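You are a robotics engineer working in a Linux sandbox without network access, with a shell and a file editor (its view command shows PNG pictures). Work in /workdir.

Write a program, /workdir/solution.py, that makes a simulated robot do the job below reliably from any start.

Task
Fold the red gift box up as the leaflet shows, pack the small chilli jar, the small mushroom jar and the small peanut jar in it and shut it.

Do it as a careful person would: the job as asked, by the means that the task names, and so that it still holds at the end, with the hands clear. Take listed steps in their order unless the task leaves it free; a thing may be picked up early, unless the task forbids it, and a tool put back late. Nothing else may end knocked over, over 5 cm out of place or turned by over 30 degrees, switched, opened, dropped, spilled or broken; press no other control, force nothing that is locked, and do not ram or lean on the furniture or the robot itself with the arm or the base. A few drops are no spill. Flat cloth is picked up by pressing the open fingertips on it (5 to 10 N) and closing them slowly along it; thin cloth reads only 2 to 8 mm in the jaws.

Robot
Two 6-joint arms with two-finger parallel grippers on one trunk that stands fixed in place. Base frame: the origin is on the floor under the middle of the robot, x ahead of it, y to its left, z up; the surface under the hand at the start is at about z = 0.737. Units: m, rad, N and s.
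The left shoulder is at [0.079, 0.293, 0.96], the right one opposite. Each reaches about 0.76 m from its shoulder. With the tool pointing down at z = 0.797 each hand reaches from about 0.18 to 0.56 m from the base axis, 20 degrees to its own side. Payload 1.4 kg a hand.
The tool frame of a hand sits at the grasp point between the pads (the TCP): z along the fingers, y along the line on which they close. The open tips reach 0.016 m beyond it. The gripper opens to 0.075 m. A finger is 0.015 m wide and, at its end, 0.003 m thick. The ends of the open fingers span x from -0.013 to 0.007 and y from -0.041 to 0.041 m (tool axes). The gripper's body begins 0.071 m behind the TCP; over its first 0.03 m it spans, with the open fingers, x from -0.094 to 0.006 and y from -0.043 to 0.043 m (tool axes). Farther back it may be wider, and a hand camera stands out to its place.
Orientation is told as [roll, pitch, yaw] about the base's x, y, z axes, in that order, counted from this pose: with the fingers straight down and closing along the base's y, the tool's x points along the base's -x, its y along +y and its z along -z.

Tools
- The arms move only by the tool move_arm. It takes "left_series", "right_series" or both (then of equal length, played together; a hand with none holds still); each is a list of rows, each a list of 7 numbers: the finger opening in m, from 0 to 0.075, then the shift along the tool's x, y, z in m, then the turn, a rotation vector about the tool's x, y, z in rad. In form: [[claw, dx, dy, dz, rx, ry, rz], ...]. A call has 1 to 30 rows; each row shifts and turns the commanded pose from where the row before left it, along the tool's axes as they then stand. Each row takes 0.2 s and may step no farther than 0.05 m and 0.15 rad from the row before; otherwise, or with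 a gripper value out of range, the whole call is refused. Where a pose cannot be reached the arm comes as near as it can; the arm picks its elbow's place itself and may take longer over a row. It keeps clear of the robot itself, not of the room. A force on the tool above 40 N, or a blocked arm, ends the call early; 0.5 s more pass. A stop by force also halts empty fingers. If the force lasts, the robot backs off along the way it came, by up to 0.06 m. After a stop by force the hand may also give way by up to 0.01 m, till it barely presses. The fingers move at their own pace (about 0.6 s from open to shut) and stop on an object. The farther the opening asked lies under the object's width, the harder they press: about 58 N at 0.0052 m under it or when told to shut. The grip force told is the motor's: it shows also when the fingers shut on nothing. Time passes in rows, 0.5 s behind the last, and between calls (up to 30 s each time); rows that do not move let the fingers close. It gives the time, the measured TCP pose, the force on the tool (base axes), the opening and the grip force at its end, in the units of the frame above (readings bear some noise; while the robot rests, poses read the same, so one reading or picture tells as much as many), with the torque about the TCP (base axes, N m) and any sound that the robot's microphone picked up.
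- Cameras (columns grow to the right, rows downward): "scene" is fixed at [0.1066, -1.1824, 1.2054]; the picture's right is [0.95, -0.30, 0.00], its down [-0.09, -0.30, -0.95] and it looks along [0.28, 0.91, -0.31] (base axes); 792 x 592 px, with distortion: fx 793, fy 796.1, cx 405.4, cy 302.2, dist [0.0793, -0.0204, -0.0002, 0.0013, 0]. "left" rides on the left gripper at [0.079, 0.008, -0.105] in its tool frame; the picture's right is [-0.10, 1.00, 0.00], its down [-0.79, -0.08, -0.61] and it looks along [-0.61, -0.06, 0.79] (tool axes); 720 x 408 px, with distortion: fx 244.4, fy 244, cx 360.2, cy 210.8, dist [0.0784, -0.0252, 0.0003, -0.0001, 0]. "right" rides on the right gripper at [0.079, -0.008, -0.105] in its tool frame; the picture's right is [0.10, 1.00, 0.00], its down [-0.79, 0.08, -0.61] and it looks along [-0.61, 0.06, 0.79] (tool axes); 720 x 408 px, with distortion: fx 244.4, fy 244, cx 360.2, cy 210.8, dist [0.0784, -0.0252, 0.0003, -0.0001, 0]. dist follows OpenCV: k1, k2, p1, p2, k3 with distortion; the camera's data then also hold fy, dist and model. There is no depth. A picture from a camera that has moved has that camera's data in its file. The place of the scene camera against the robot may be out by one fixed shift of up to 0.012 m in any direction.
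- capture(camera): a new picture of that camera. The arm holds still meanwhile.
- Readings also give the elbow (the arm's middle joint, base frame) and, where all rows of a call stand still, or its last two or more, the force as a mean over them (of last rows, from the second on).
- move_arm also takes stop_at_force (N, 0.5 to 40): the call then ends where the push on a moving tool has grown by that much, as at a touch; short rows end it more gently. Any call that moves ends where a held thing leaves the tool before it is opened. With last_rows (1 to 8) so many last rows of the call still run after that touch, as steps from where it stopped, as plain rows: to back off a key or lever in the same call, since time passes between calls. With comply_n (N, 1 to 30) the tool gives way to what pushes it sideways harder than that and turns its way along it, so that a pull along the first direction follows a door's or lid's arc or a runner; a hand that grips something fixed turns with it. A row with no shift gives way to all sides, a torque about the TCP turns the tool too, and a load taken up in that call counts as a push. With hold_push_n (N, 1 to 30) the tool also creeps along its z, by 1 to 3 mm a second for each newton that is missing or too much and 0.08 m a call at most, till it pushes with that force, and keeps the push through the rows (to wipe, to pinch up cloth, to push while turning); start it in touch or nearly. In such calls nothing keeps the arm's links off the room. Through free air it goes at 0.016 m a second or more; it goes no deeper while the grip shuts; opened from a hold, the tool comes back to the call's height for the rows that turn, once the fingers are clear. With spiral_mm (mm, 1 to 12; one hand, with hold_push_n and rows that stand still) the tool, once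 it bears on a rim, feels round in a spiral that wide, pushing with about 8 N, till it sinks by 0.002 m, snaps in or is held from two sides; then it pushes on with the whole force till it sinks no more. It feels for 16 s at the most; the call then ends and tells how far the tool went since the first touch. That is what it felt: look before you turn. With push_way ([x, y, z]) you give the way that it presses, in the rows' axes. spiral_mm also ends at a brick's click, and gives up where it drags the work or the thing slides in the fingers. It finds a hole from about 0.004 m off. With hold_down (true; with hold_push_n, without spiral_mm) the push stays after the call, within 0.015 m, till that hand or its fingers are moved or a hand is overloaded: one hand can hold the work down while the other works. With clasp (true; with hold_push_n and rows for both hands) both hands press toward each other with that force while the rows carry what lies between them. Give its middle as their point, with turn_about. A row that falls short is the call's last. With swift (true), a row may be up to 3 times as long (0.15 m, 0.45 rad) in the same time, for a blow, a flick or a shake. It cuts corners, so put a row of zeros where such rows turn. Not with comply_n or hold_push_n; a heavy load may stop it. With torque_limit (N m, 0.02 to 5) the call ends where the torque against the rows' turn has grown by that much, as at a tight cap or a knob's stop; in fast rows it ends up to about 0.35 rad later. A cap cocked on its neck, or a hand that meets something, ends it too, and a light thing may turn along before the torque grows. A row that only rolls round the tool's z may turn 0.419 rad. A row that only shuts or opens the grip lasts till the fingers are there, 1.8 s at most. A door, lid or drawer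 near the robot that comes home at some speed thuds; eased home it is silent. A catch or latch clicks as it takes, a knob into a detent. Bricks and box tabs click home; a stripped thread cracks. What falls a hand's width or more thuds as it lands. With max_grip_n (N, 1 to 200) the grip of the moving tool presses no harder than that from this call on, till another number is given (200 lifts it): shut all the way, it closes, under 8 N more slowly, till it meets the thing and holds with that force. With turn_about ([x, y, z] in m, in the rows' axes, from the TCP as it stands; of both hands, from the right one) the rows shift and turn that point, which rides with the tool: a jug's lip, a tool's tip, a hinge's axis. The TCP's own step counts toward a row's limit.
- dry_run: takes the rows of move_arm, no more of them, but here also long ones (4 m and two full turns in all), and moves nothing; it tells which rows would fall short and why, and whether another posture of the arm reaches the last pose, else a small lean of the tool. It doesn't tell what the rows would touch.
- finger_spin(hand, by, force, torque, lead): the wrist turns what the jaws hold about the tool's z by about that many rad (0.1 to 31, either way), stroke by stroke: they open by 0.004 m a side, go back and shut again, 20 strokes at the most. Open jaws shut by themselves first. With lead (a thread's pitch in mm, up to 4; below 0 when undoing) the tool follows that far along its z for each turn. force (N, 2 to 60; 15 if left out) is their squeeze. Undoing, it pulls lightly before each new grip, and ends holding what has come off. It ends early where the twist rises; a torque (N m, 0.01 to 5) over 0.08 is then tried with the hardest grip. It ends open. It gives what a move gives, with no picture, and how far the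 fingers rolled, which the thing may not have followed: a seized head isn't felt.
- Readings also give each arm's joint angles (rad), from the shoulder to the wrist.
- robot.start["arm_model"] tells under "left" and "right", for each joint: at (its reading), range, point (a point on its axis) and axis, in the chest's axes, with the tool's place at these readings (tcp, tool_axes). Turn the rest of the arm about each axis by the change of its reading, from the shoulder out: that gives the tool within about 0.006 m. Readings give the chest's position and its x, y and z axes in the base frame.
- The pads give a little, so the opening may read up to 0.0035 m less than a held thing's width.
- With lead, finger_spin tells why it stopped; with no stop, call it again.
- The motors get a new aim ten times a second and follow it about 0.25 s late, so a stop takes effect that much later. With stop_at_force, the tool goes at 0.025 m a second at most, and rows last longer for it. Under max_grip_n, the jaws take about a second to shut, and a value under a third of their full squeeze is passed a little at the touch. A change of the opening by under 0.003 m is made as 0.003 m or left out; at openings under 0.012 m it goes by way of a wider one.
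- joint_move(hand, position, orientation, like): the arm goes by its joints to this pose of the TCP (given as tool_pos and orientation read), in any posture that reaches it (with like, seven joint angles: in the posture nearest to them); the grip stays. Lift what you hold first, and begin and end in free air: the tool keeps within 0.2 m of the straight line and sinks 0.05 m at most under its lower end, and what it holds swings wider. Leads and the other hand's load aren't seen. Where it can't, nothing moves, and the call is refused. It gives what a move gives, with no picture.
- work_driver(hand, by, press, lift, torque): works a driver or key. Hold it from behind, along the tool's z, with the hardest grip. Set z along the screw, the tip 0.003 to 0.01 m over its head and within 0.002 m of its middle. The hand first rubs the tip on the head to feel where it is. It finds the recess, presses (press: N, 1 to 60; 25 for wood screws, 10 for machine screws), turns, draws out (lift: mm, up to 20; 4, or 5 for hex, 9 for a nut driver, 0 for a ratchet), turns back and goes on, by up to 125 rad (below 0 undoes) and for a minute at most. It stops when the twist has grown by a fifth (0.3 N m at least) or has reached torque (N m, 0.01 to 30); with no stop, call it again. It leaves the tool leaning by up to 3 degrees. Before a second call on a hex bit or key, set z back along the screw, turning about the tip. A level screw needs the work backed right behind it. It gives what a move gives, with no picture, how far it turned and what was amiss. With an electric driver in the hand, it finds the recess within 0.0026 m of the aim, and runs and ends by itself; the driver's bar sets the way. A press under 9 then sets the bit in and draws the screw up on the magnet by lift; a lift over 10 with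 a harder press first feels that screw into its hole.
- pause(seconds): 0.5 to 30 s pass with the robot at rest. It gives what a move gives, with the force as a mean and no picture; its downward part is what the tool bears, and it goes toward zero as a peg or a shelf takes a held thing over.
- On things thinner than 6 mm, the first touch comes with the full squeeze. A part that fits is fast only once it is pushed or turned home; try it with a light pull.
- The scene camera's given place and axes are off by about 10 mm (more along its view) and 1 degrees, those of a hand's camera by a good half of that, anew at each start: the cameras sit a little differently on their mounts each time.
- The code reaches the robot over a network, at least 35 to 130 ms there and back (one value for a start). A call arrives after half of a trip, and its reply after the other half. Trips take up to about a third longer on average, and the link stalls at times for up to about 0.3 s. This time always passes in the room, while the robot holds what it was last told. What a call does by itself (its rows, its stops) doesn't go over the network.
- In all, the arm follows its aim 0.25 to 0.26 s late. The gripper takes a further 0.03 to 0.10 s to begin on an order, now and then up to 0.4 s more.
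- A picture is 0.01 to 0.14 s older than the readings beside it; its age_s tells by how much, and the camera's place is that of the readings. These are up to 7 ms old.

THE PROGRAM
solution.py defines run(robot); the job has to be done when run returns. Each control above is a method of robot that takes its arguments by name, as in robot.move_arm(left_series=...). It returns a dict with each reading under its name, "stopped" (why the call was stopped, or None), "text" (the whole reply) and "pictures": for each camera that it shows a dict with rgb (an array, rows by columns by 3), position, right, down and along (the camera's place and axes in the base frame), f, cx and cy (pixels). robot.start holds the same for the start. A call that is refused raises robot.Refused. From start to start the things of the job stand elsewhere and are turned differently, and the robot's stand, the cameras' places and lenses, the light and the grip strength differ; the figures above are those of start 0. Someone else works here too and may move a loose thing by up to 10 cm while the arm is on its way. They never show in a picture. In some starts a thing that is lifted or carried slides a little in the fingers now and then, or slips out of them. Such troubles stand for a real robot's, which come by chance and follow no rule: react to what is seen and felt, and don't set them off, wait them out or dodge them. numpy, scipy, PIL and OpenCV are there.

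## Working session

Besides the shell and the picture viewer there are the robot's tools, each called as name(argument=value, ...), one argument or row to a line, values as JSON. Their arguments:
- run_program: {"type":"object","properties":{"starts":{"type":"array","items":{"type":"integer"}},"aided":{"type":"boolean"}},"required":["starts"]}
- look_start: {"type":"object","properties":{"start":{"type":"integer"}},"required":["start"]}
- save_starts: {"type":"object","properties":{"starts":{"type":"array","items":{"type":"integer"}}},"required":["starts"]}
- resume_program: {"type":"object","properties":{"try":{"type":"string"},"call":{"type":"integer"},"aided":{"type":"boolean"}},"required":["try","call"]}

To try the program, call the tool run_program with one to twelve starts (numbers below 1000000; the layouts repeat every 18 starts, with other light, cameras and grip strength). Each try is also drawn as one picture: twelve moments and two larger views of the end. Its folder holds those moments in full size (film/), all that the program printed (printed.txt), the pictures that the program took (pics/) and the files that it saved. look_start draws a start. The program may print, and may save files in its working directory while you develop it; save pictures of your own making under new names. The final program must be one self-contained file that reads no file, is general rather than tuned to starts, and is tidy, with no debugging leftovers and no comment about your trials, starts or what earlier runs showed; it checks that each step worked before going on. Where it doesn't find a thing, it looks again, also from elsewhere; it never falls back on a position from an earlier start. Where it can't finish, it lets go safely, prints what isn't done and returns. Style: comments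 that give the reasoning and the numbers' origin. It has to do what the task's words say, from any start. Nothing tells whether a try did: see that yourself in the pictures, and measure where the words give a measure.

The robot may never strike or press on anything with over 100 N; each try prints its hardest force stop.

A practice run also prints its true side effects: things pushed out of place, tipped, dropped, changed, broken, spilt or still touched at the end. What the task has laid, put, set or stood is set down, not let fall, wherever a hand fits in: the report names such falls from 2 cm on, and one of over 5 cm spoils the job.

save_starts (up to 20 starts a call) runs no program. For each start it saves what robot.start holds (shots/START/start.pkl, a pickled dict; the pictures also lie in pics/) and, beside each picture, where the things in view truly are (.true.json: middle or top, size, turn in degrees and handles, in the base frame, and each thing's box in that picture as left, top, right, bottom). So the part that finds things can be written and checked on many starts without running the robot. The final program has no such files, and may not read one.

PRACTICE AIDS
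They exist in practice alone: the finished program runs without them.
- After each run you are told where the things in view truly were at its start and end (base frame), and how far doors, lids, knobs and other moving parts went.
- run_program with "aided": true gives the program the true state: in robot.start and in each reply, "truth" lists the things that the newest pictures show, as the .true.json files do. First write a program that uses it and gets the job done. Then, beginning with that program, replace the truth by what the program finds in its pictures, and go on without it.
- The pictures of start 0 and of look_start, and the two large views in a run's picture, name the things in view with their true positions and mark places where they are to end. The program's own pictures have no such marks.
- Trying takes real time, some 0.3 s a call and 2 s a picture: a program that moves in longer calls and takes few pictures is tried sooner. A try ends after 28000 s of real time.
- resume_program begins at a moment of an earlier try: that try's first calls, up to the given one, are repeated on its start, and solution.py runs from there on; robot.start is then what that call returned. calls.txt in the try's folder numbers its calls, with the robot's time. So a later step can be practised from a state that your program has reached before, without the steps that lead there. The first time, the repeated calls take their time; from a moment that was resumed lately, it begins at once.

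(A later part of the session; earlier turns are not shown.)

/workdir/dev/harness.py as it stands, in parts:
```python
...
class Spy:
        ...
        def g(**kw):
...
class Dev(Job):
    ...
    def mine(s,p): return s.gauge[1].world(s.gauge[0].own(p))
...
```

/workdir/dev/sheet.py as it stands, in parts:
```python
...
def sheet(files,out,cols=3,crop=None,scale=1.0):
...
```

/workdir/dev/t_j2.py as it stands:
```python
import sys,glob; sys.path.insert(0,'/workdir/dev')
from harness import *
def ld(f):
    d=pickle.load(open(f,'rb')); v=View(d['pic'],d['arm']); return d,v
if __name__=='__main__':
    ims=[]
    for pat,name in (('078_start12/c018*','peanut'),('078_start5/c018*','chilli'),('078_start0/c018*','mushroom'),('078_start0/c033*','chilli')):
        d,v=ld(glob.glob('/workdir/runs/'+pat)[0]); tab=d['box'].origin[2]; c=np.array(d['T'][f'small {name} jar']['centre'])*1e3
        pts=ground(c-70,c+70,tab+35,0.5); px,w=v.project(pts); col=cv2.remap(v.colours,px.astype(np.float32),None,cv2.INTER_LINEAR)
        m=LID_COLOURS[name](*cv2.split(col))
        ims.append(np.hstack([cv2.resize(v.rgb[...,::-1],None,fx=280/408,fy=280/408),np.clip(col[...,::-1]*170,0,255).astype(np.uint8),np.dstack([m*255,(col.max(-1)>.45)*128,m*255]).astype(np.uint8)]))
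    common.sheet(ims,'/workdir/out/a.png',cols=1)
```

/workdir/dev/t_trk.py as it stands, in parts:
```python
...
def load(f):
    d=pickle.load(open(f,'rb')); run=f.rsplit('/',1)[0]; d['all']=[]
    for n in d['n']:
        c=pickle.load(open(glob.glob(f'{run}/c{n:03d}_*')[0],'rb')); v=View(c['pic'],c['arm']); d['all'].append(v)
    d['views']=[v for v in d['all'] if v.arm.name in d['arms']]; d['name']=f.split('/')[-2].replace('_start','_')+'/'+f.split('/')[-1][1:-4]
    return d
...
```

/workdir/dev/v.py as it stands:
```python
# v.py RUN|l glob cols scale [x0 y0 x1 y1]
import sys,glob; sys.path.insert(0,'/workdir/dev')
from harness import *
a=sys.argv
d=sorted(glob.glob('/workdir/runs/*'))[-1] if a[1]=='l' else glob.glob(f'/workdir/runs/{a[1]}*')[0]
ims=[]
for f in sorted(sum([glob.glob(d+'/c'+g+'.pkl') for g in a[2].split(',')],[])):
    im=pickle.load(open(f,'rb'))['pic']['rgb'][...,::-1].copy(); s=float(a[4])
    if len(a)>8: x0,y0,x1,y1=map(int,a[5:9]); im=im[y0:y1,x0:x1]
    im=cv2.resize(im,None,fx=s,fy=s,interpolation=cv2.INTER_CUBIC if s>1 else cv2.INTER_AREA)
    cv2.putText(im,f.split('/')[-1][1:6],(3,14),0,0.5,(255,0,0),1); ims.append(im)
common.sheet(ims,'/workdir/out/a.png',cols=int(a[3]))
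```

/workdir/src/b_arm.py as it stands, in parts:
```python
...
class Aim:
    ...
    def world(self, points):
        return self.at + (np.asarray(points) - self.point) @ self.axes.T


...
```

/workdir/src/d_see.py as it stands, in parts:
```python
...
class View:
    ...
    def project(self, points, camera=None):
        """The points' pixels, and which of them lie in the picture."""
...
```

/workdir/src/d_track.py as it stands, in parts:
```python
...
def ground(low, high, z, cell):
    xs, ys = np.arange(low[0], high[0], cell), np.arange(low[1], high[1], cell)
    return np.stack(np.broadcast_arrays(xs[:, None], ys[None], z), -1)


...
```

run_program(
  starts=[0,5,2],
  aided=true,
)

```text
start 0: the program ran to its end; ended at 594 s after 438 calls; force stops 0; side effects: giftbox right side is still touched; giftbox right inner is still touched; giftbox right roll is still touched; picture: runs/080_start0/film.png
truly, at the start (base frame, m): red gift box middle [0.347, -0.039, 0.739], turned -64.0 degrees; small chilli jar middle [0.377, 0.213, 0.757], turned 164.0 degrees; red gift box inside top [0.35, -0.037, 0.74], turned -64.0 degrees; small mushroom jar middle [0.298, 0.327, 0.757], turned -100.0 degrees; small peanut jar middle [0.558, -0.413, 0.757], turned -172.0 degrees; red gift box left back ear middle [0.375, 0.116, 0.739], turned to 0.0 degrees (shut 90.0, open 0.0); red gift box left inner wall middle [0.257, 0.148, 0.739], turned to 0.0 degrees (shut 90.0, open 0.0); red gift box left wall top middle [0.272, 0.116, 0.739], turned to 0.0 degrees (shut 90.0, open 0.0); red gift box left outer wall middle [0.288, 0.084, 0.739], turned to 0.0 degrees (shut 90.0, open 0.0); red gift box left lid wing middle [0.465, 0.147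, 0.739], turned to 0.0 degrees (shut 90.0, open 0.0); red gift box front wall middle [0.262, -0.079, 0.739], turned to 0.0 degrees (shut 90.0, open 0.0); red gift box right front ear middle [0.318, -0.194, 0.739], turned to -0.0 degrees (shut 90.0, open 0.0); red gift box right outer wall middle [0.405, -0.161, 0.739], turned to 0.0 degrees (shut 90.0, open 0.0); red gift box right wall top middle [0.421, -0.194, 0.739], turned to 0.0 degrees (shut 90.0, open 0.0); red gift box back wall middle [0.431, 0.002, 0.739], turned to -0.0 degrees (shut 90.0, open 0.0); red gift box right inner wall middle [0.436, -0.225, 0.739], turned to 0.0 degrees (shut 90.0, open 0.0)
truly, at the end (base frame, m): red gift box middle [0.37, 0.006, 0.74], turned -88.0 degrees; small chilli jar middle [0.534, 0.337, 0.757], turned -176.0 degrees; red gift box inside top [0.374, 0.006, 0.741], turned -88.0 degrees; small mushroom jar middle [0.379, 0.405, 0.757], turned -106.0 degrees; small peanut jar middle [0.558, -0.413, 0.757], turned -172.0 degrees; red gift box right outer wall middle [0.374, -0.097, 0.772], turned to 90.0 degrees (shut 90.0, open 0.0); red gift box right inner wall middle [0.373, -0.091, 0.773], turned to 90.8 degrees (shut 90.0, open 0.0); red gift box right back ear middle [0.409, -0.093, 0.773], turned to 89.6 degrees (shut 90.0, open 0.0); red gift box right front ear middle [0.338, -0.095, 0.772], turned to 89.6 degrees (shut 90.0, open 0.0); red gift box right wall top middle [0.373, -0.094, 0.805], turned to 89.7 degrees (shut 90.0, open 0.0); red gift box back wall middle [0.433, 0.008, 0.773], turned to 87.1 degrees (shut 90.0, open 0.0); red gift box front wall middle [0.307, 0.004, 0.771], turned to 87.2 degrees (shut 90.0, open 0.0); red gift box right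 lid wing middle [0.439, -0.108, 0.866], turned to 1.3 degrees (shut 90.0, open 0.0); red gift box lid middle [0.436, 0.008, 0.866], turned to 0.4 degrees (shut 90.0, open 0.0); red gift box left lid wing middle [0.432, 0.124, 0.866], turned to -0.4 degrees (shut 90.0, open 0.0); red gift box left back ear middle [0.402, 0.107, 0.773], turned to 89.1 degrees (shut 90.0, open 0.0)
truly, parts that move: red gift box left back ear turns from 90 (shut) to 0 (open) degrees: 0 at the start, -6.4 to 172 on the way, 89.1 at the end; red gift box left inner wall turns from 90 (shut) to 0 (open) degrees: 0 at the start, -0.1 to 4.2 on the way, -0.1 at the end; red gift box left wall top turns from 90 (shut) to 0 (open) degrees: 0 at the start, -0.2 to 4.4 on the way, -0.2 at the end; red gift box left outer wall turns from 90 (shut) to 0 (open) degrees: 0 at the start, -0.1 to 4.6 on the way, 0.1 at the end; red gift box left lid wing turns from 90 (shut) to 0 (open) degrees: 0 at the start, -0.4 to 0 on the way, -0.4 at the end; red gift box front wall turns from 90 (shut) to 0 (open) degrees: 0 at the start, 0 to 137.5 on the way, 87.2 at the end; red gift box right front ear turns from 90 (shut) to 0 (open) degrees: -0 at the start, -0 to 170.3 on the way, 89.6 at the end; red gift box right outer wall turns from 90 (shut) to 0 (open) degrees: 0 at the start, -9.8 to 90.5 on the way, 90 at the end
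Could not move the jars aside: the mushroom jar is no longer where it was. Trying again.
18 fail the mushroom jar is no longer where it was clear_table:113 park:103 pick:65 Le(-1,-1,-1)F(-0,0,2) Re(-4,-8,-1)F(-0,0,1)
Could not fold the left wall: a panel does not come up from the table. Trying again.
437 fail a panel does not come up from the table left_side:324 fold_side:298 raise_side:247 pry:53 Le(-0,2,-1)F(-0,-1,-1) Re(-4,2,3)F(4,1,-20)
stopped before fails 438 1000

start 5: the program ran to its end; ended at 337 s after 271 calls; force stops 0; side effects: giftbox front is still touched; giftbox left front ear is still touched; picture: runs/080_start5/film.png
truly, at the start (base frame, m): red gift box middle [0.315, -0.113, 0.734], turned -82.0 degrees; small chilli jar middle [0.35, 0.149, 0.752], turned -139.0 degrees; red gift box inside top [0.319, -0.113, 0.735], turned -82.0 degrees; small mushroom jar middle [0.4, 0.254, 0.752], turned -143.0 degrees; small peanut jar middle [0.372, -0.415, 0.752], turned 155.0 degrees; red gift box left wall top middle [0.291, 0.057, 0.734], turned to 0.0 degrees (shut 90.0, open 0.0); red gift box left inner wall middle [0.286, 0.092, 0.734], turned to 0.0 degrees (shut 90.0, open 0.0); red gift box left outer wall middle [0.296, 0.021, 0.734], turned to 0.0 degrees (shut 90.0, open 0.0); red gift box left front ear middle [0.206, 0.0, 0.734], turned to -0.0 degrees (shut 90.0, open 0.0); red gift box left back ear middle [0.389, 0.026, 0.734], turned to 0.0 degrees (shut 90.0, open 0.0); red gift box right outer wall middle [0.334, -0.248, 0.734], turned to 0.0 degrees (shut 90.0, open 0.0); red gift box right wall top middle [0.339, -0.283, 0.734], turned to 0.0 degrees (shut 90.0, open 0.0); red gift box right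 back ear middle [0.425, -0.227, 0.734], turned to 0.0 degrees (shut 90.0, open 0.0); red gift box right front ear middle [0.241, -0.252, 0.734], turned to 0.0 degrees (shut 90.0, open 0.0); red gift box right inner wall middle [0.344, -0.318, 0.734], turned to 0.0 degrees (shut 90.0, open 0.0); red gift box back wall middle [0.408, -0.1, 0.734], turned to 0.0 degrees (shut 90.0, open 0.0)
truly, at the end (base frame, m): red gift box middle [0.42, -0.002, 0.735], turned -92.0 degrees; small chilli jar middle [0.382, 0.402, 0.752], turned -94.0 degrees; red gift box inside top [0.424, -0.002, 0.736], turned -92.0 degrees; small mushroom jar middle [0.538, 0.334, 0.752], turned -132.0 degrees; small peanut jar middle [0.372, -0.415, 0.752], turned 155.0 degrees; red gift box left front ear middle [0.346, 0.129, 0.761], turned to -1.8 degrees (shut 90.0, open 0.0); red gift box right front ear middle [0.346, -0.124, 0.769], turned to 25.5 degrees (shut 90.0, open 0.0); red gift box right wall top middle [0.412, -0.173, 0.736], turned to -0.1 degrees (shut 90.0, open 0.0); red gift box right outer wall middle [0.414, -0.138, 0.735], turned to 0.4 degrees (shut 90.0, open 0.0); red gift box right inner wall middle [0.411, -0.209, 0.736], turned to 0.1 degrees (shut 90.0, open 0.0); red gift box front wall middle [0.341, 0.002, 0.763], turned to 57.3 degrees (shut 90.0, open 0.0); red gift box left outer wall middle [0.425, 0.134, 0.735], turned to 0.1 degrees (shut 90.0, open 0.0); red gift box left wall top middle [0.427, 0.17, 0.735], turned to -0.1 degrees (shut 90.0, open 0.0); red gift box right back ear middle [0.486, -0.132, 0.764], turned to 10.0 degrees (shut 90.0, open 0.0); red gift box left inner wall middle [0.428, 0.205, 0.735], turned to 0.1 degrees (shut 90.0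, open 0.0); red gift box left back ear middle [0.502, 0.122, 0.761], turned to -1.3 degrees (shut 90.0, open 0.0)
truly, parts that move: red gift box left wall top turns from 90 (shut) to 0 (open) degrees: 0 at the start, -0.2 to 4.6 on the way, -0.1 at the end; red gift box left inner wall turns from 90 (shut) to 0 (open) degrees: 0 at the start, 0 to 4.5 on the way, 0.1 at the end; red gift box left outer wall turns from 90 (shut) to 0 (open) degrees: 0 at the start, 0 to 4.5 on the way, 0.1 at the end; red gift box left front ear turns from 90 (shut) to 0 (open) degrees: -0 at the start, -2.1 to 2.6 on the way, -1.8 at the end; red gift box left back ear turns from 90 (shut) to 0 (open) degrees: 0 at the start, -4.2 to 0 on the way, -1.3 at the end; red gift box right outer wall turns from 90 (shut) to 0 (open) degrees: 0 at the start, -7.3 to 0.4 on the way, 0.4 at the end; red gift box right wall top turns from 90 (shut) to 0 (open) degrees: 0 at the start, -0.3 to 1.3 on the way, -0.1 at the end; red gift box right back ear turns from 90 (shut) to 0 (open) degrees: 0 at the start, -1 to 55.4 on the way, 10 at the end
Could not fold the front wall: the right hand does not reach [ 374. -203.  861.]. Trying again.
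219 fail the right hand does not reach [ 374. -203.  861.] raise_front:128 flip_front:146 fly:304 move:240 Le(0,-1,-1)F(1,-2,-2) Re(-10,-7,-14)F(-0,0,-0) fw=57 bw=66 l=0 rfe=25
Could not fold the front wall: the right hand does not reach [ 373. -204.  861.]. Trying again.
270 fail the right hand does not reach [ 373. -204.  861.] raise_front:128 flip_front:146 fly:304 move:240 Le(0,-0,-0)F(0,-1,-2) Re(-8,-3,-10)F(0,-1,1) fw=57 bw=62 lfe=-2
stopped before fails 271 526

start 2: the program ran to its end; ended at 615 s after 422 calls; force stops 0; side effects: none; picture: runs/080_start2/film.png
truly, at the start (base frame, m): red gift box middle [0.242, -0.063, 0.743], turned -82.0 degrees; small chilli jar middle [0.31, 0.267, 0.761], turned 21.0 degrees; red gift box inside top [0.246, -0.062, 0.745], turned -82.0 degrees; small mushroom jar middle [0.528, 0.196, 0.761], turned 116.0 degrees; small peanut jar middle [0.367, -0.528, 0.761], turned 73.0 degrees; red gift box left outer wall middle [0.224, 0.072, 0.743], turned to 0.0 degrees (shut 90.0, open 0.0); red gift box left wall top middle [0.219, 0.108, 0.743], turned to 0.0 degrees (shut 90.0, open 0.0); red gift box left back ear middle [0.317, 0.076, 0.743], turned to 0.0 degrees (shut 90.0, open 0.0); red gift box left inner wall middle [0.214, 0.143, 0.743], turned to 0.0 degrees (shut 90.0, open 0.0); red gift box left front ear middle [0.133, 0.051, 0.743], turned to -0.0 degrees (shut 90.0, open 0.0); red gift box right outer wall middle [0.261, -0.197, 0.743], turned to 0.0 degrees (shut 90.0, open 0.0); red gift box left lid wing middle [0.412, 0.078, 0.743], turned to 0.0 degrees (shut 90.0, open 0.0); red gift box back wall middle [0.336, -0.05, 0.743], turned to -0.0 degrees (shut 90.0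, open 0.0); red gift box right back ear middle [0.351, -0.176, 0.743], turned to 0.0 degrees (shut 90.0, open 0.0); red gift box right wall top middle [0.266, -0.233, 0.743], turned to 0.0 degrees (shut 90.0, open 0.0); red gift box right inner wall middle [0.27, -0.268, 0.743], turned to 0.0 degrees (shut 90.0, open 0.0)
truly, at the end (base frame, m): red gift box middle [0.363, -0.042, 0.743], turned -87.0 degrees; small chilli jar middle [0.391, 0.4, 0.761], turned -14.0 degrees; small mushroom jar middle [0.616, 0.183, 0.761], turned 116.0 degrees; small peanut jar middle [0.367, -0.528, 0.761], turned 73.0 degrees; red gift box right lid wing middle [0.434, -0.155, 0.869], turned to 1.3 degrees (shut 90.0, open 0.0); red gift box right wall top middle [0.367, -0.142, 0.809], turned to 84.5 degrees (shut 90.0, open 0.0); red gift box left lid wing middle [0.424, 0.077, 0.869], turned to 0.0 degrees (shut 90.0, open 0.0); red gift box right back ear middle [0.403, -0.141, 0.776], turned to 89.5 degrees (shut 90.0, open 0.0); red gift box right outer wall middle [0.368, -0.146, 0.776], turned to 89.6 degrees (shut 90.0, open 0.0); red gift box right inner wall middle [0.367, -0.139, 0.777], turned to 94.8 degrees (shut 90.0, open 0.0); red gift box right front ear middle [0.332, -0.144, 0.776], turned to 89.5 degrees (shut 90.0, open 0.0); red gift box left inner wall middle [0.354, 0.165, 0.743], turned to -0.0 degrees (shut 90.0, open 0.0); red gift box tuck flap middle [0.433, -0.039, 0.957], turned to -0.0 degrees (shut 90.0, open 0.0); red gift box lid middle [0.429, -0.039, 0.868], turned to -0.0 degrees (shut 90.0, open 0.0); red gift box left wall top middle [0.355, 0.129, 0.743], turned to 0.0 degrees (shut 90.0, open 0.0); red gift box left back ear middle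 [0.394, 0.06, 0.776], turned to 88.4 degrees (shut 90.0, open 0.0)
truly, parts that move: red gift box left outer wall turns from 90 (shut) to 0 (open) degrees: 0 at the start, 0 to 4.5 on the way, 0 at the end; red gift box left wall top turns from 90 (shut) to 0 (open) degrees: 0 at the start, -0.3 to 4.5 on the way, 0 at the end; red gift box left back ear turns from 90 (shut) to 0 (open) degrees: 0 at the start, -5.4 to 172 on the way, 88.4 at the end; red gift box left inner wall turns from 90 (shut) to 0 (open) degrees: 0 at the start, -0.3 to 4.4 on the way, -0 at the end; red gift box left front ear turns from 90 (shut) to 0 (open) degrees: -0 at the start, -3.8 to 172 on the way, 87.9 at the end; red gift box right outer wall turns from 90 (shut) to 0 (open) degrees: 0 at the start, -10.1 to 90.4 on the way, 89.6 at the end; red gift box left lid wing turns from 90 (shut) to 0 (open) degrees: 0 at the start, 0 to 0 on the way, 0 at the end; red gift box back wall turns from 90 (shut) to 0 (open) degrees: -0 at the start, -0 to 135.1 on the way, 87.7 at the end
Could not fold the left wall: a panel does not come up from the table. Trying again.
401 fail a panel does not come up from the table left_side:324 fold_side:298 raise_side:247 pry:53 Le(-2,1,-3)F(0,0,1) Re(-3,3,5)F(5,1,-22) rwt=85 riw=96
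Failed('a jar was not found') [('work', 192), ('recover', 112), ('recover', 178), ('seek_jars', 54), ('seek_jars', 36)]
421 fail Le(-0,2,1)F(1,-1,-2) Re(-1,-2,-3)F(0,1,-0) box(-0,0,0,0,0)
```

```bash
cd /workdir; cat > dev/lg.sh <<'E'
#!/bin/bash
# lg.sh RUN from to [exclude-regex]
awk -v a=$2 -v b=$3 '{n=$1+0; if(n>0) c=n; if(c>=a&&c<=b) print}' /workdir/runs/$1*/log.txt | grep -Ev "${4:-^$}" | cut -c1-${5:-150}
E
chmod +x dev/lg.sh; dev/lg.sh 080_start0 0 440 ' track | ear [0-9]| down| push|jars c|gauge'
```

```text
15 survey 10 2.1 Le(-1,-10,5)F(-0,0,1) Re(-4,-9,-1)F(-0,0,1)
15 == move the jars aside t=26/11
18 jar seen None Le(-1,-1,-1)F(-0,0,2)
18 fail the mushroom jar is no longer where it was clear_table:113 park:103 pick:65 Le(-1,-1,-1)F(-0,0,2) Re(-4,-8,-1)F(-0,0,1)
34 == move the jars aside t=59/46
37 jar seen [-1.3 -0.   0. ] Le(-1,-1,1)F(1,-0,-2)
42 jar 44.4 Le(-1,-0,-0)F(1,0,-1)
50 == move the jars aside t=78/65
54 jar seen [-2.1  2.6  0. ] Le(-2,1,2)F(2,-1,-3)
57 jar 45.0 Le(2,-1,1)F(1,-1,-2)
65 == lay the blank straight t=97/83
76 slid Le(-1,-2,1)F(1,3,-8) Re(0,0,0)F(-4,0,-9) box(8,-10,0,5,0)
91 slid Le(-3,-2,1)F(3,4,-9) Re(-4,5,-0)F(-1,-1,-8) box(5,-3,0,2,0)
110 survey 10 2.4 Le(-0,-1,-3)F(0,1,1) Re(2,0,-3)F(-0,0,-1) box(0,-0,3,0,0)
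110 == raise the back wall t=156/127 box(0,0,0,-0,0)
119 pry 7 Re(0,-1,-2)F(-0,5,1) rbe=5
120 pry 18 Re(0,-1,1)F(-0,5,1) rbe=18
121 pry 60 Re(-0,-0,0)F(-0,3,-2) rbe=61
130 pinch 2.1 Re(1,1,0)F(-0,-0,-0) rbe=36
133 lift 10 Le(-2,-0,-1)F(0,1,1) Re(-4,1,1)F(0,0,-2) bw=7 rbe=45 box(-5,1,0,-1,0)
134 lift 34 Re(-7,2,3)F(2,1,-4) bw=31 rbe=49 box(-7,3,0,-1,1)
135 lift 55 Re(1,3,2)F(4,2,-6) bw=55 box(2,5,0,-1,0)
136 lift 74 Re(4,2,5)F(2,0,-2) bw=73 box(9,5,0,-2,2)
140 lifted box(8,4,0,-2,0)
146 == crease the back wall t=244/181 bw=33 rbe=28 box(1,-0,0,0,0)
156 slid Le(0,3,1)F(4,-2,-9) Re(-2,-2,-0)F(3,0,-7) box(-8,1,0,-0,0)
167 back 34 Le(-1,1,2)F(0,-1,-30) Re(2,-1,-0)F(-0,1,0) bw=38 lfe=3 low=4 lwt=2 rlw=3 box(-0,1,4,-0,7)
168 back 62 Re(0,1,0)F(-1,1,0) bw=47 lwt=4 liw=4 box(-0,4,10,-0,13)
169 back 85 Re(4,-1,0)F(-3,0,0) bw=81 lbe=-5 rlw=1
170 back 105 Re(3,-2,-2)F(-3,1,-0) bw=110 l=2 lwt=2 liw=2 row=-10 box(-2,1,5,-0,8)
171 back 122 Re(8,-6,-1)F(-4,5,-2) bw=127 l=4 lbe=-6 rbe=15 box(-2,1,2,-1,6)
172 back 137 Re(-2,4,2)F(-3,1,-0) bw=135 l=8 lbe=-1 low=0 lwt=-0 liw=0 rbe=3 row=-2 rwt=2 box(-5,0,0,-1,0)
176 set l=6 rbe=-1 row=0
181 == fold the front wall t=317/227 bw=135 l=6 rbe=10 box(1,3,0,0,0)
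192 slid Le(1,2,1)F(4,-1,-7) Re(4,-1,-0)F(2,1,-8) rwt=-0 box(-2,3,0,-1,0)
208 pry 7 Re(0,-0,-1)F(-0,5,1) rfe=6
209 pry 18 Re(0,-1,-2)F(-0,5,1) rfe=16
210 pry 60 Re(-0,0,0)F(-0,3,-2) rfe=62
219 pinch 2.1 Re(-2,-0,1)F(1,2,-1) lfe=1 rfe=36
222 lift 10 Le(-1,-1,-1)F(0,0,0) Re(4,2,2)F(0,1,-2) fw=9 rfe=44 box(3,5,0,1,0)
223 lift 34 Re(7,4,5)F(-1,0,-2) fw=30 rfe=46 box(6,7,0,1,2)
224 lift 58 Re(-1,2,3)F(-1,-1,-1) fw=57 box(-4,6,0,2,1)
228 lifted
235 pinch 2.7 Le(1,1,-1)F(0,-1,-2) fw=59 lfe=-3 box(1,-1,0,-1,0)
237 alone Re(-6,-9,-12)F(-0,0,-0) rfe=28 box(3,-1,0,-1,1)
240 front 80 Le(22,-4,9)F(-3,1,0) Re(1,1,1)F(-0,0,-1) fw=69 box(26,-4,0,-0,5)
241 front 100 Le(-1,-2,3)F(-2,1,1) fw=98 box(-1,-3,0,0,2)
242 front 120 Le(-5,-4,5)F(-1,2,0) fw=119 rfe=16 box(-3,-4,0,1,3)
243 front 137 Le(-4,-3,9)F(-1,2,-0) fw=134 rfe=4
247 set fw=137 box(-1,0,0,1,0)
255 == fold the right ears in t=512/330 fw=70 bw=68 l=0 rfe=9
286 == fold the left ears in t=580/380 fw=64 bw=53 rfe=87 rbe=88
317 == fold the right wall t=647/430 bw=41 lfe=88 lbe=89
326 pinch 2.1 Re(0,0,1)F(0,-0,-0) bw=52 rbe=90
328 drawn Re(-1,0,1)F(-2,-1,2) bw=84 box(3,1,0,-1,0)
336 drawn Le(2,-1,3)F(2,-2,-15) box(1,1,0,0,0)
338 drawn Le(-0,-1,4)F(2,-2,-15)
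339 eased Le(-1,0,-0)F(1,-0,-7)
342 backed Le(0,0,2)F(-2,-0,-8)
343 pinch 2.1 Le(-0,2,2)F(-1,-1,-8) lfe=90
354 pry 7 Re(6,27,3)F(-0,0,0)
355 pry 18 Re(6,28,4)F(-0,0,-0)
356 pry 68 Re(6,17,-2)F(-0,0,-1)
366 pry 7 Re(1,-0,-0)F(-0,6,-0) row=2 rwt=2
367 pry 18 Re(1,-1,1)F(-0,6,-0) rwt=7 riw=7
368 pry 68 Re(-0,-3,0)F(-0,4,-4) row=-0 rwt=47 riw=18
375 raise Re(-0,3,5)F(0,-0,0) rwt=20 riw=6
376 raise Re(1,1,-1)F(-0,-0,0) row=12 rwt=29 riw=9
377 raise Re(1,-3,-2)F(0,2,-0) row=32 rwt=34 riw=11
378 raise Re(1,0,2)F(0,2,-1) row=58 rwt=36
379 raise Re(1,-1,-0)F(2,4,-5) row=78 riw=13
380 roll 55.4 55.5 Re(1,1,2)F(1,2,-5) rfe=90 rbe=90 row=90 rwt=52 riw=17
381 roll 58.0 58.5 Re(1,-1,2)F(1,1,-4) rwt=83
382 roll 49.7 49.5 Re(5,-2,5)F(1,1,-5) rwt=91 riw=33
383 roll 41.7 41.7 Re(6,-1,5)F(-1,1,-1) rwt=90 riw=54
384 roll 39.0 38.4 Re(6,1,5)F(-1,1,-3) riw=66
    ## 385 move_arm 520.4 stopped in row 7 (right hand): the held thing left the tool; the commanded pose is now the measured one
388 roll 17.7 Re(7,3,6)F(-1,1,-4) rwt=69 riw=107 box(1,-1,0,1,0)
389 seat shut 9.3 Re(-7,-1,-2)F(3,-0,-2) rwt=76 riw=104
    ## heard: click, click
390 seat 9.3 Re(-8,0,4)F(4,-0,-17) rwt=85 riw=95
391 seat 9.3 Re(-10,0,-0)F(4,-1,-26) rwt=88 riw=92
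398 == fold the left wall t=878/538 fw=86 bw=86 lfe=88 rfe=90 row=90 rwt=89 riw=92 box(3,3,0,1,0)
405 pry 7 Le(3,-25,2)F(-0,-0,1)
406 pry 18 Le(1,-26,3)F(0,-0,2)
407 pry 68 Le(2,-17,-2)F(-0,-0,-0)
418 pry 7 Le(2,-30,3)F(0,-0,1)
419 pry 18 Le(4,-31,3)F(-0,-0,1)
420 pry 68 Le(2,-18,-4)F(0,-0,0)
431 pry 7 Le(4,-35,3)F(-0,-1,1)
432 pry 18 Le(4,-37,3)F(-0,-1,1)
433 pry 68 Le(3,-21,-6)F(0,-0,0)
437 fail a panel does not come up from the table left_side:324 fold_side:298 raise_side:247 pry:53 Le(-0,2,-1)F(-0,-1,-1) Re(-4,2,3)F(4,1,-20)
stopped before fails 438 1000
```

```bash
cd /workdir && for r in 080_start0 080_start2 080_start5; do echo $r; grep -E '^[0-9]+ (down|push|pry 7|pry 18)' runs/$r/log.txt | sed -E 's/ (box|bw|fw|l)[=(][^ ]*//g' | awk '{printf "%s | ",$0; if($2=="pry"&&$3=="18") print ""}'; done; dev/lg.sh 080_start2 90 150 'track|pry|down|push|gauge' ; dev/lg.sh 080_start2 285 430 'track|pry|down|push'
```

```text
080_start0
117 down Le(0,1,3)F(0,-1,-32) Re(-0,-2,-0)F(-0,0,-3) | 118 push Re(1,-2,0)F(-0,5,-2) | 119 pry 7 Re(0,-1,-2)F(-0,5,1) rbe=5 | 120 pry 18 Re(0,-1,1)F(-0,5,1) rbe=18 | 
206 down Le(-1,2,3)F(0,-1,-31) Re(1,-0,0)F(-0,0,-3) | 207 push Re(1,-3,0)F(-0,6,-3) | 208 pry 7 Re(0,-0,-1)F(-0,5,1) rfe=6 | 209 pry 18 Re(0,-1,-2)F(-0,5,1) rfe=16 | 
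352 down Le(1,-0,1)F(0,-0,-18) Re(-0,-0,3)F(-0,0,-8) rbe=88 | 353 push Re(2,20,4)F(0,2,-3) | 354 pry 7 Re(6,27,3)F(-0,0,0) | 355 pry 18 Re(6,28,4)F(-0,0,-0) | 
364 down Re(1,-1,0)F(-1,0,-5) | 365 push Re(1,-8,1)F(-0,8,-4) | 366 pry 7 Re(1,-0,-0)F(-0,6,-0) row=2 rwt=2 | 367 pry 18 Re(1,-1,1)F(-0,6,-0) rwt=7 riw=7 | 
403 down Le(-0,1,3)F(0,-0,-5) | 404 push Le(-1,7,3)F(-0,-7,-6) | 405 pry 7 Le(3,-25,2)F(-0,-0,1) | 406 pry 18 Le(1,-26,3)F(0,-0,2) | 
416 down Le(-0,1,3)F(0,-0,-5) | 417 push Le(-1,9,4)F(0,-8,-5) | 418 pry 7 Le(2,-30,3)F(0,-0,1) | 419 pry 18 Le(4,-31,3)F(-0,-0,1) | 
429 down Le(2,1,3)F(0,-1,-5) | 430 push Le(1,9,4)F(-0,-9,-6) | 431 pry 7 Le(4,-35,3)F(-0,-1,1) | 432 pry 18 Le(4,-37,3)F(-0,-1,1) | 
080_start2
87 down Le(-2,-2,2)F(0,-1,-32) Re(-0,0,-0)F(0,0,-2) | 88 push Re(-1,-4,0)F(0,6,-3) | 89 pry 7 Re(1,0,-1)F(-0,5,2) rbe=6 | 90 pry 18 Re(0,0,0)F(-0,5,1) rbe=19 | 
183 down Le(-1,-2,-0)F(-0,0,-30) Re(1,-1,-0)F(-0,0,-4) | 184 push Re(0,-3,0)F(-0,6,-4) | 185 pry 7 Re(0,-0,1)F(-0,5,-0) rfe=8 | 186 pry 18 Re(0,-0,0)F(-0,5,1) rfe=18 | 
332 down Le(1,1,-0)F(-2,1,-15) Re(1,-0,1)F(-0,0,-5) riw=-0 | 333 push Re(0,-7,1)F(-0,6,-3) | 334 pry 7 Re(0,-0,0)F(-0,5,1) row=2 rwt=2 | 335 pry 18 Re(-0,-0,3)F(-0,6,-1) rwt=7 riw=7 | 
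370 down Le(0,1,2)F(-0,-0,-5) | 371 push Le(0,7,2)F(-0,-6,-5) | 372 pry 7 Le(1,-23,2)F(0,-0,2) | 373 pry 18 Le(2,-24,1)F(0,-0,2) | 
382 down Le(-1,1,2)F(0,-0,-5) | 383 push Le(-0,7,3)F(-0,-7,-5) | 384 pry 7 Le(1,-28,2)F(0,-0,1) | 385 pry 18 Le(2,-30,3)F(0,-0,1) rwt=84 | 
393 down Le(-1,1,2)F(0,-0,-4) riw=96 | 394 push Le(-1,8,2)F(0,-9,-4) | 395 pry 7 Le(2,-35,2)F(0,-0,2) | 396 pry 18 Le(1,-35,2)F(0,-0,2) | 
080_start5
102 down Le(-4,-3,1)F(0,1,-29) Re(1,-1,-0)F(0,0,-2) | 103 push Re(-0,-4,0)F(0,6,-3) | 104 pry 7 Re(1,-0,-4)F(-0,5,2) rbe=4 | 105 pry 18 Re(1,-0,-1)F(-0,5,1) rbe=17 | 
188 down Le(-8,-2,-0)F(0,1,-28) Re(0,-2,0)F(-0,1,-4) | 189 push Re(0,-2,0)F(-0,5,-3) | 190 pry 7 Re(0,-0,-3)F(-0,5,2) rfe=5 | 191 pry 18 Re(-0,-1,-2)F(-0,5,1) rfe=17 | 
100 pinch 2.0 Re(2,1,0)F(-0,0,-0) rbe=36
103 lift 10 Le(0,1,-1)F(0,-0,1) Re(-3,2,1)F(-0,0,-2) bw=7 rbe=44 box(-4,2,0,-0,0)
104 lift 34 Re(-6,2,3)F(1,1,-4) bw=31 rbe=49 box(-6,3,0,-1,1)
105 lift 55 Re(-1,3,1)F(2,0,-3) bw=54 rbe=51 box(1,3,0,-0,0)
106 lift 74 Re(5,0,5)F(2,-0,-2) fw=2 bw=73 box(8,2,0,-1,2)
110 lifted box(6,2,0,-1,0)
116 == crease the back wall t=222/160 bw=33 rbe=28 box(2,-1,0,-0,0)
129 slid Le(7,-1,-0)F(1,-1,-7) Re(-0,-2,0)F(3,1,-9) box(-9,-1,0,-1,0)
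142 slid Le(-3,2,-0)F(3,-1,-8) Re(4,-1,0)F(3,1,-8) box(0,-1,0,0,0)
285 ear 90 Le(-0,1,-0)F(0,-2,-0) lbe=87 row=-0 box(1,1,0,0,0)
286 ear 120 Le(-1,-1,-1)F(1,-1,-1) bw=55 lbe=123
287 ear 150 Le(1,2,2)F(2,-3,-4) bw=50 lbe=155
288 ear 176 Le(4,4,3)F(3,-3,-5) bw=37 lbe=172
294 == fold the right wall t=653/434 fw=62 bw=37 lfe=88 lbe=89
299 pinch 2.2 Re(-0,0,-1)F(0,-0,-1) bw=46
305 drawn Re(-0,-0,-0)F(0,-0,-1) bw=85 box(3,2,0,-1,0)
313 drawn Le(2,-3,1)F(-1,-0,-11) box(1,1,0,-0,1)
315 drawn Le(1,-2,3)F(0,-0,-11)
316 eased Le(-1,0,-0)F(0,-0,-6)
320 backed Le(2,-0,2)F(-3,0,-6) lfe=85
321 pinch 2.2 Le(3,0,1)F(-4,1,-4) lfe=92 lbe=91
343 raise Re(-1,2,5)F(0,0,0) rwt=23 riw=3
344 raise Re(2,1,1)F(0,1,0) row=12 rwt=33 riw=6
345 raise Re(2,-2,-1)F(0,2,-1) row=31 rwt=40 riw=8
346 raise Re(1,-0,0)F(1,2,-1) row=54 rwt=44 riw=10
347 raise Re(0,-1,-0)F(1,3,-3) row=76
348 roll 55.4 55.1 Re(0,2,2)F(2,2,-4) row=89 rwt=57 riw=13
349 roll 58.0 58.1 Re(1,-5,-1)F(1,1,-4) row=88 rwt=91
350 roll 49.7 49.7 Re(4,-2,3)F(1,1,-3) row=89 riw=34
351 roll 41.7 40.3 Re(4,-0,4)F(0,1,-2) rfe=90 rbe=92 riw=53
352 roll 39.0 38.9 Re(4,1,4)F(-0,1,-3) rbe=90 riw=64
    ## 353 move_arm 510.8 stopped in row 7 (right hand): the held thing left the tool; the commanded pose is now the measured one
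356 roll 17.1 Re(5,1,4)F(-0,1,-3) rwt=69 riw=109 box(1,-1,0,1,1)
357 seat shut 8.8 Re(-6,-2,-1)F(2,0,-2) rwt=77 riw=103
    ## heard: click, click
358 seat 9.0 Re(-7,-0,5)F(5,1,-19) rwt=80 riw=100
359 seat 8.8 Re(-8,-1,1)F(4,0,-27)
366 == fold the left wall t=848/527 fw=87 bw=87 lfe=88 lbe=89 rfe=90 row=90 rwt=83 riw=97 box(1,2,0,0,1)
Failed('a jar was not found') [('work', 192), ('recover', 112), ('recover', 178), ('seek_jars', 54), ('seek_jars', 36)]
421 fail Le(-0,2,1)F(1,-1,-2) Re(-1,-2,-3)F(0,1,-0) box(-0,0,0,0,0)
```

```bash
cd /workdir && dev/lg.sh 080_start2 360 430 'pry|down|push' 200; dev/lg.sh 080_start5 205 271 'pry|down|push' 170; python3 dev/v.py 080_start2 '41[0-3]*,40[6-9]*' 3 0.7; cd dev; python3 t_j3.py 080
```

```text
366 track (364,4,-1) e(-1.4,-1.9,-0.3) fw=91/87! bw=87/87 lfe=78 lbe=82/89! 0.2s
366 == fold the left wall t=848/527 fw=87 bw=87 lfe=88 lbe=89 rfe=90 row=90 rwt=83 riw=97 box(1,2,0,0,1)
378 track (365,4,-1) e(-0.9,-2.4,-0.3) fw=91/87 bw=87/87 lfe=78 lbe=86/89 lwt=-6 0.2s
390 track (366,4,-1) e(-0.8,-2.9,-0.0) fw=90/87 bw=87/87 lfe=77 lbe=86/89 lwt=-5 0.2s
401 track (368,6,-1) e(-0.5,-1.4,0.1) fw=89/88 bw=88/87 lfe=77 lbe=87/89 lwt=-2 0.2s
409 track (359,-38,3) e(0.1,-0.4,-0.5) fw=87 bw=90 l=-3/-0 lfe=99 lbe=94 lwt=4/0 0.8s
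Failed('a jar was not found') [('work', 192), ('recover', 112), ('recover', 178), ('seek_jars', 54), ('seek_jars', 36)]
421 fail Le(-0,2,1)F(1,-1,-2) Re(-1,-2,-3)F(0,1,-0) box(-0,0,0,0,0)
205 lift 34 Re(7,4,6)F(-1,0,-1) fw=29 rfe=46 box(6,8,0,2,3)
206 lift 58 Re(1,1,5)F(-1,0,-2) fw=56 box(-5,6,0,2,2)
210 lifted fw=58 box(-6,5,0,2,0)
212 track (418,4,2) e(3.8,-0.8,0.8) FIX fw=58/58 bw=68/66 rfe=36/46! rbe=12/10 0.3s
217 pinch 2.5 Le(-0,-1,-1)F(1,-1,-2) lfe=1 box(-1,-1,0,-0,0)
219 alone Re(-10,-7,-14)F(-0,0,-0) fw=57 rfe=25 box(1,-1,0,-0,0)
219 fail the right hand does not reach [ 374. -203.  861.] raise_front:128 flip_front:146 fly:304 move:240 Le(0,-1,-1)F(1,-2,-2) Re(-10,-7,-14)F(-0,0,-0) fw=57 bw=66 l=0 
228 track (429,7,-5) e(0.0,-0.0,0.0) fw=34 bw=66 l=-3 rfe=25/25 rbe=10/10 0.8s
jars c(383,405)e(2,1) m(540,340)e(2,2) p(378,-414)e(1,-1)
235 == fold the front wall t=455/298 fw=32
244 slid Le(-12,-3,-1)F(-0,1,-8) Re(-2,1,1)F(1,-2,-10) box(0,2,0,-1,0)
248 track (420,0,-1) e(-0.2,-2.3,-0.3) fw=34 bw=62 l=3 rfe=28/25 rbe=15/10! 0.3s
253 pinch 2.0 Le(3,-2,-3)F(-0,2,2) Re(-0,1,1)F(0,-0,-1) bw=62 rfe=36
255 lift 10 Le(3,-2,-3)F(-0,2,2) Re(-1,0,2)F(0,1,-1) rfe=45
256 lift 34 Re(-1,2,2)F(0,-0,-1) rfe=48
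257 lift 58 Re(2,2,3)F(1,-1,0) fw=55 box(2,3,0,0,0)
261 lifted fw=57
263 track (421,2,-1) e(0.2,-1.1,-0.0) fw=60/57 bw=63/62 l=-0/-0 rfe=48/47 rbe=6/10 0.3s
268 pinch 2.7 Le(-0,1,-1)F(1,-2,-3) lfe=-2 box(0,-0,0,-1,0)
270 alone Re(-8,-3,-10)F(0,-1,1) rfe=26
270 fail the right hand does not reach [ 373. -204.  861.] raise_front:128 flip_front:146 fly:304 move:240 Le(0,-0,-0)F(0,-1,-2) Re(-8,-3,-10)F(0,-1,1) fw=57 bw=62 lfe=-2
stopped before fails 271 526
/080_start0 c 0.87/0.39(1,1) m 0.76/0.06(3,3) p 0.76/0.36(-2,-1) | c 0.82/0.34(1,1) m 0.82/0.00(3,3) p 0.78/0.35(-2,-1) | m 0.63(6,-3) m 0.75(4,0) c 0.25(-2,5)
/080_start2 c 0.82/0.37(1,1) m 0.60/0.00(2,-0) p 0.77/0.33(2,-1) | c 0.84/0.33(1,1) m 0.58/0.00(1,-0) p 0.78/0.32(2,-1) | c 0.87(2,-0) m 0.46(1,-1)
/080_start5 c 0.82/0.36(1,0) m 0.78/0.00(1,1) p 0.77/0.31(0,-0) | c 0.77/0.32(1,1) m 0.75/0.00(3,1) p 0.79/0.31(0,-0) | c 0.53(-2,1) m 0.42(1,2)
```

View /workdir/out/a.png

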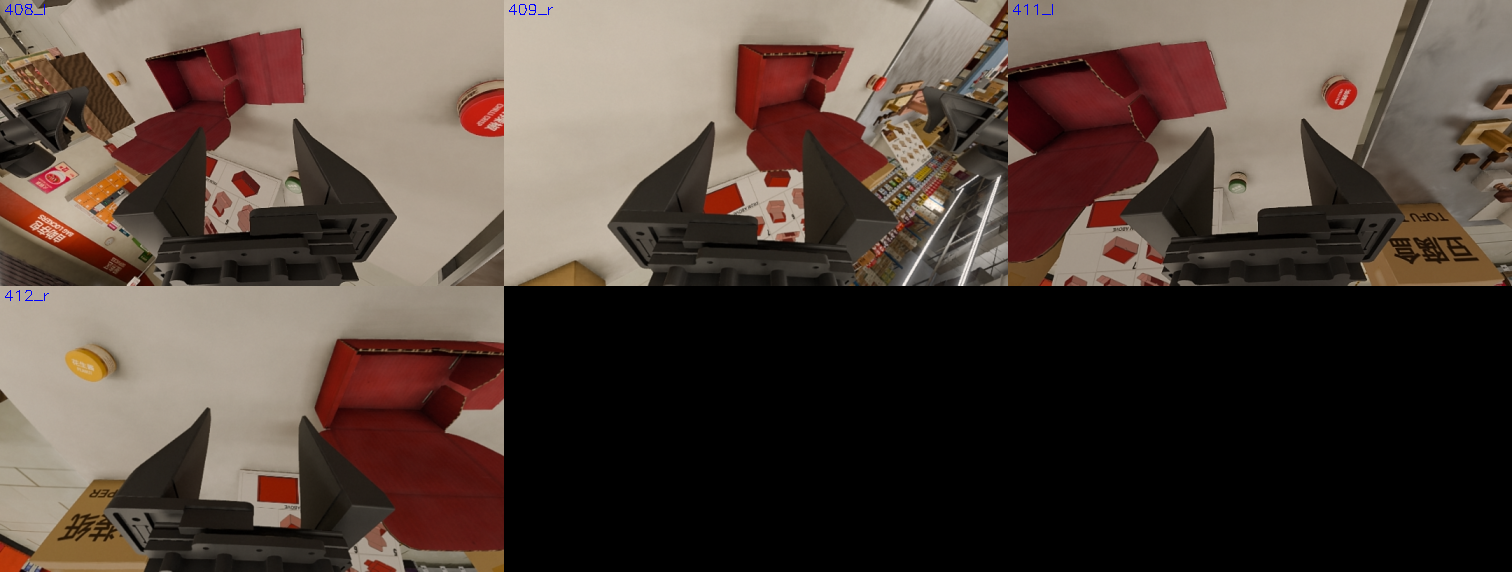

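```bash
cd /workdir && cat > dev/t_j4.py <<'E'
from t_j2 import *
ims=[]
for run,ns in (('080_start2',(411,414,417,420,2,5)),('079_start12',(2,5,8,14)),('080_start0',(18,)),('080_start5',(33,))):
    ss=sorted(glob.glob(f'/workdir/runs/{run}/s*.pkl'),key=lambda f:int(f.split('/s')[-1][:-4])); g=pickle.load(open(ss[1],'rb'))['gauge']; mine=lambda p:g[1].world(g[0].own(np.array(p)*1e3))
    for n in ns:
        d,v=ld(glob.glob(f'/workdir/runs/{run}/c{n:03d}*')[0]); c=mine(d['T']['small mushroom jar']['centre'])
        pts=ground(c-55,c+54.9,g[1].origin[2]+37,0.7); px,w=v.project(pts); col=cv2.remap(v.colours,px.astype(np.float32),None,cv2.INTER_LINEAR); r,gg,b=cv2.split(col)
        ims.append(np.vstack([np.clip(col[...,::-1]*170,0,255).astype(np.uint8),cv2.applyColorMap(np.clip((gg-r)/(gg+.2)*1275,0,255).astype(np.uint8),cv2.COLORMAP_JET)]))
common.sheet(ims,'/workdir/out/a.png',cols=6)
E
cd dev; python3 t_j4.py
```

```text
(no output)
```

View /workdir/out/a.png

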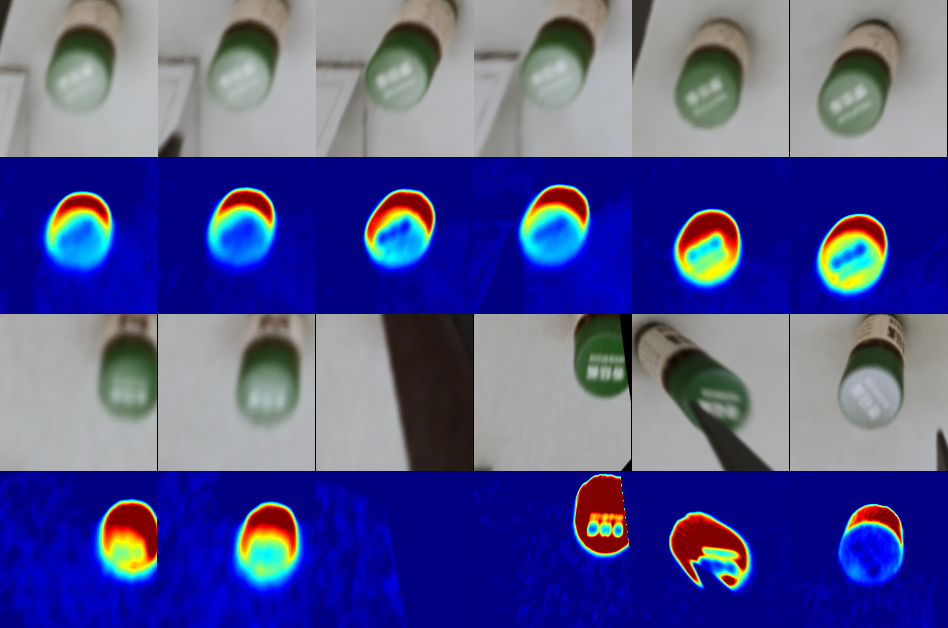

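```bash
cd /workdir && grep "^jars" runs/080_start0/log.txt; python3 - <<'E'
import sys; sys.path.insert(0,'/workdir/dev')
from t_j2 import *
for f in sorted(glob.glob('/workdir/runs/080_start0/c0[0-3]*left*')):
    d,v=ld(f); t=d['T']['small mushroom jar']; print(f.split('/')[-1][:4],t['centre'],t['n'],d['arm'].aim.at,d['arm'].width,d['pic'].get('age_s'))
E
```

```text
jars c(380,212)e(1,1) m(304,329)e(3,3) p(553,-417)e(-2,-1)
jars c(379,212)e(1,1) m(360,333)e(4,1) p(553,-418)e(-2,-2)
c002 [0.298, 0.327, 0.757] 2 [330. 270. 930.] 75.0 0.101
c005 [0.298, 0.327, 0.757] 5 [400. 290. 930.] 75.0 0.115
c008 [0.298, 0.327, 0.757] 8 [340. 130. 910.] 75.0 0.109
c011 [0.298, 0.327, 0.757] 11 [340. 150. 870.] 75.0 0.114
c014 [0.298, 0.327, 0.757] 14 [330. 165. 870.] 75.0 0.106
c018 [0.354, 0.333, 0.757] 18 [291.7 301.  817.4] 75.0 0.116
c026 [0.354, 0.333, 0.757] 26 [330. 230. 935.] 75.0 0.116
c029 [0.354, 0.333, 0.757] 29 [330. 270. 930.] 75.0 0.11
c032 [0.354, 0.333, 0.757] 32 [400. 290. 930.] 75.0 0.125
c037 [0.354, 0.333, 0.757] 37 [333.1 319.3 817.4] 75.0 0.123
```

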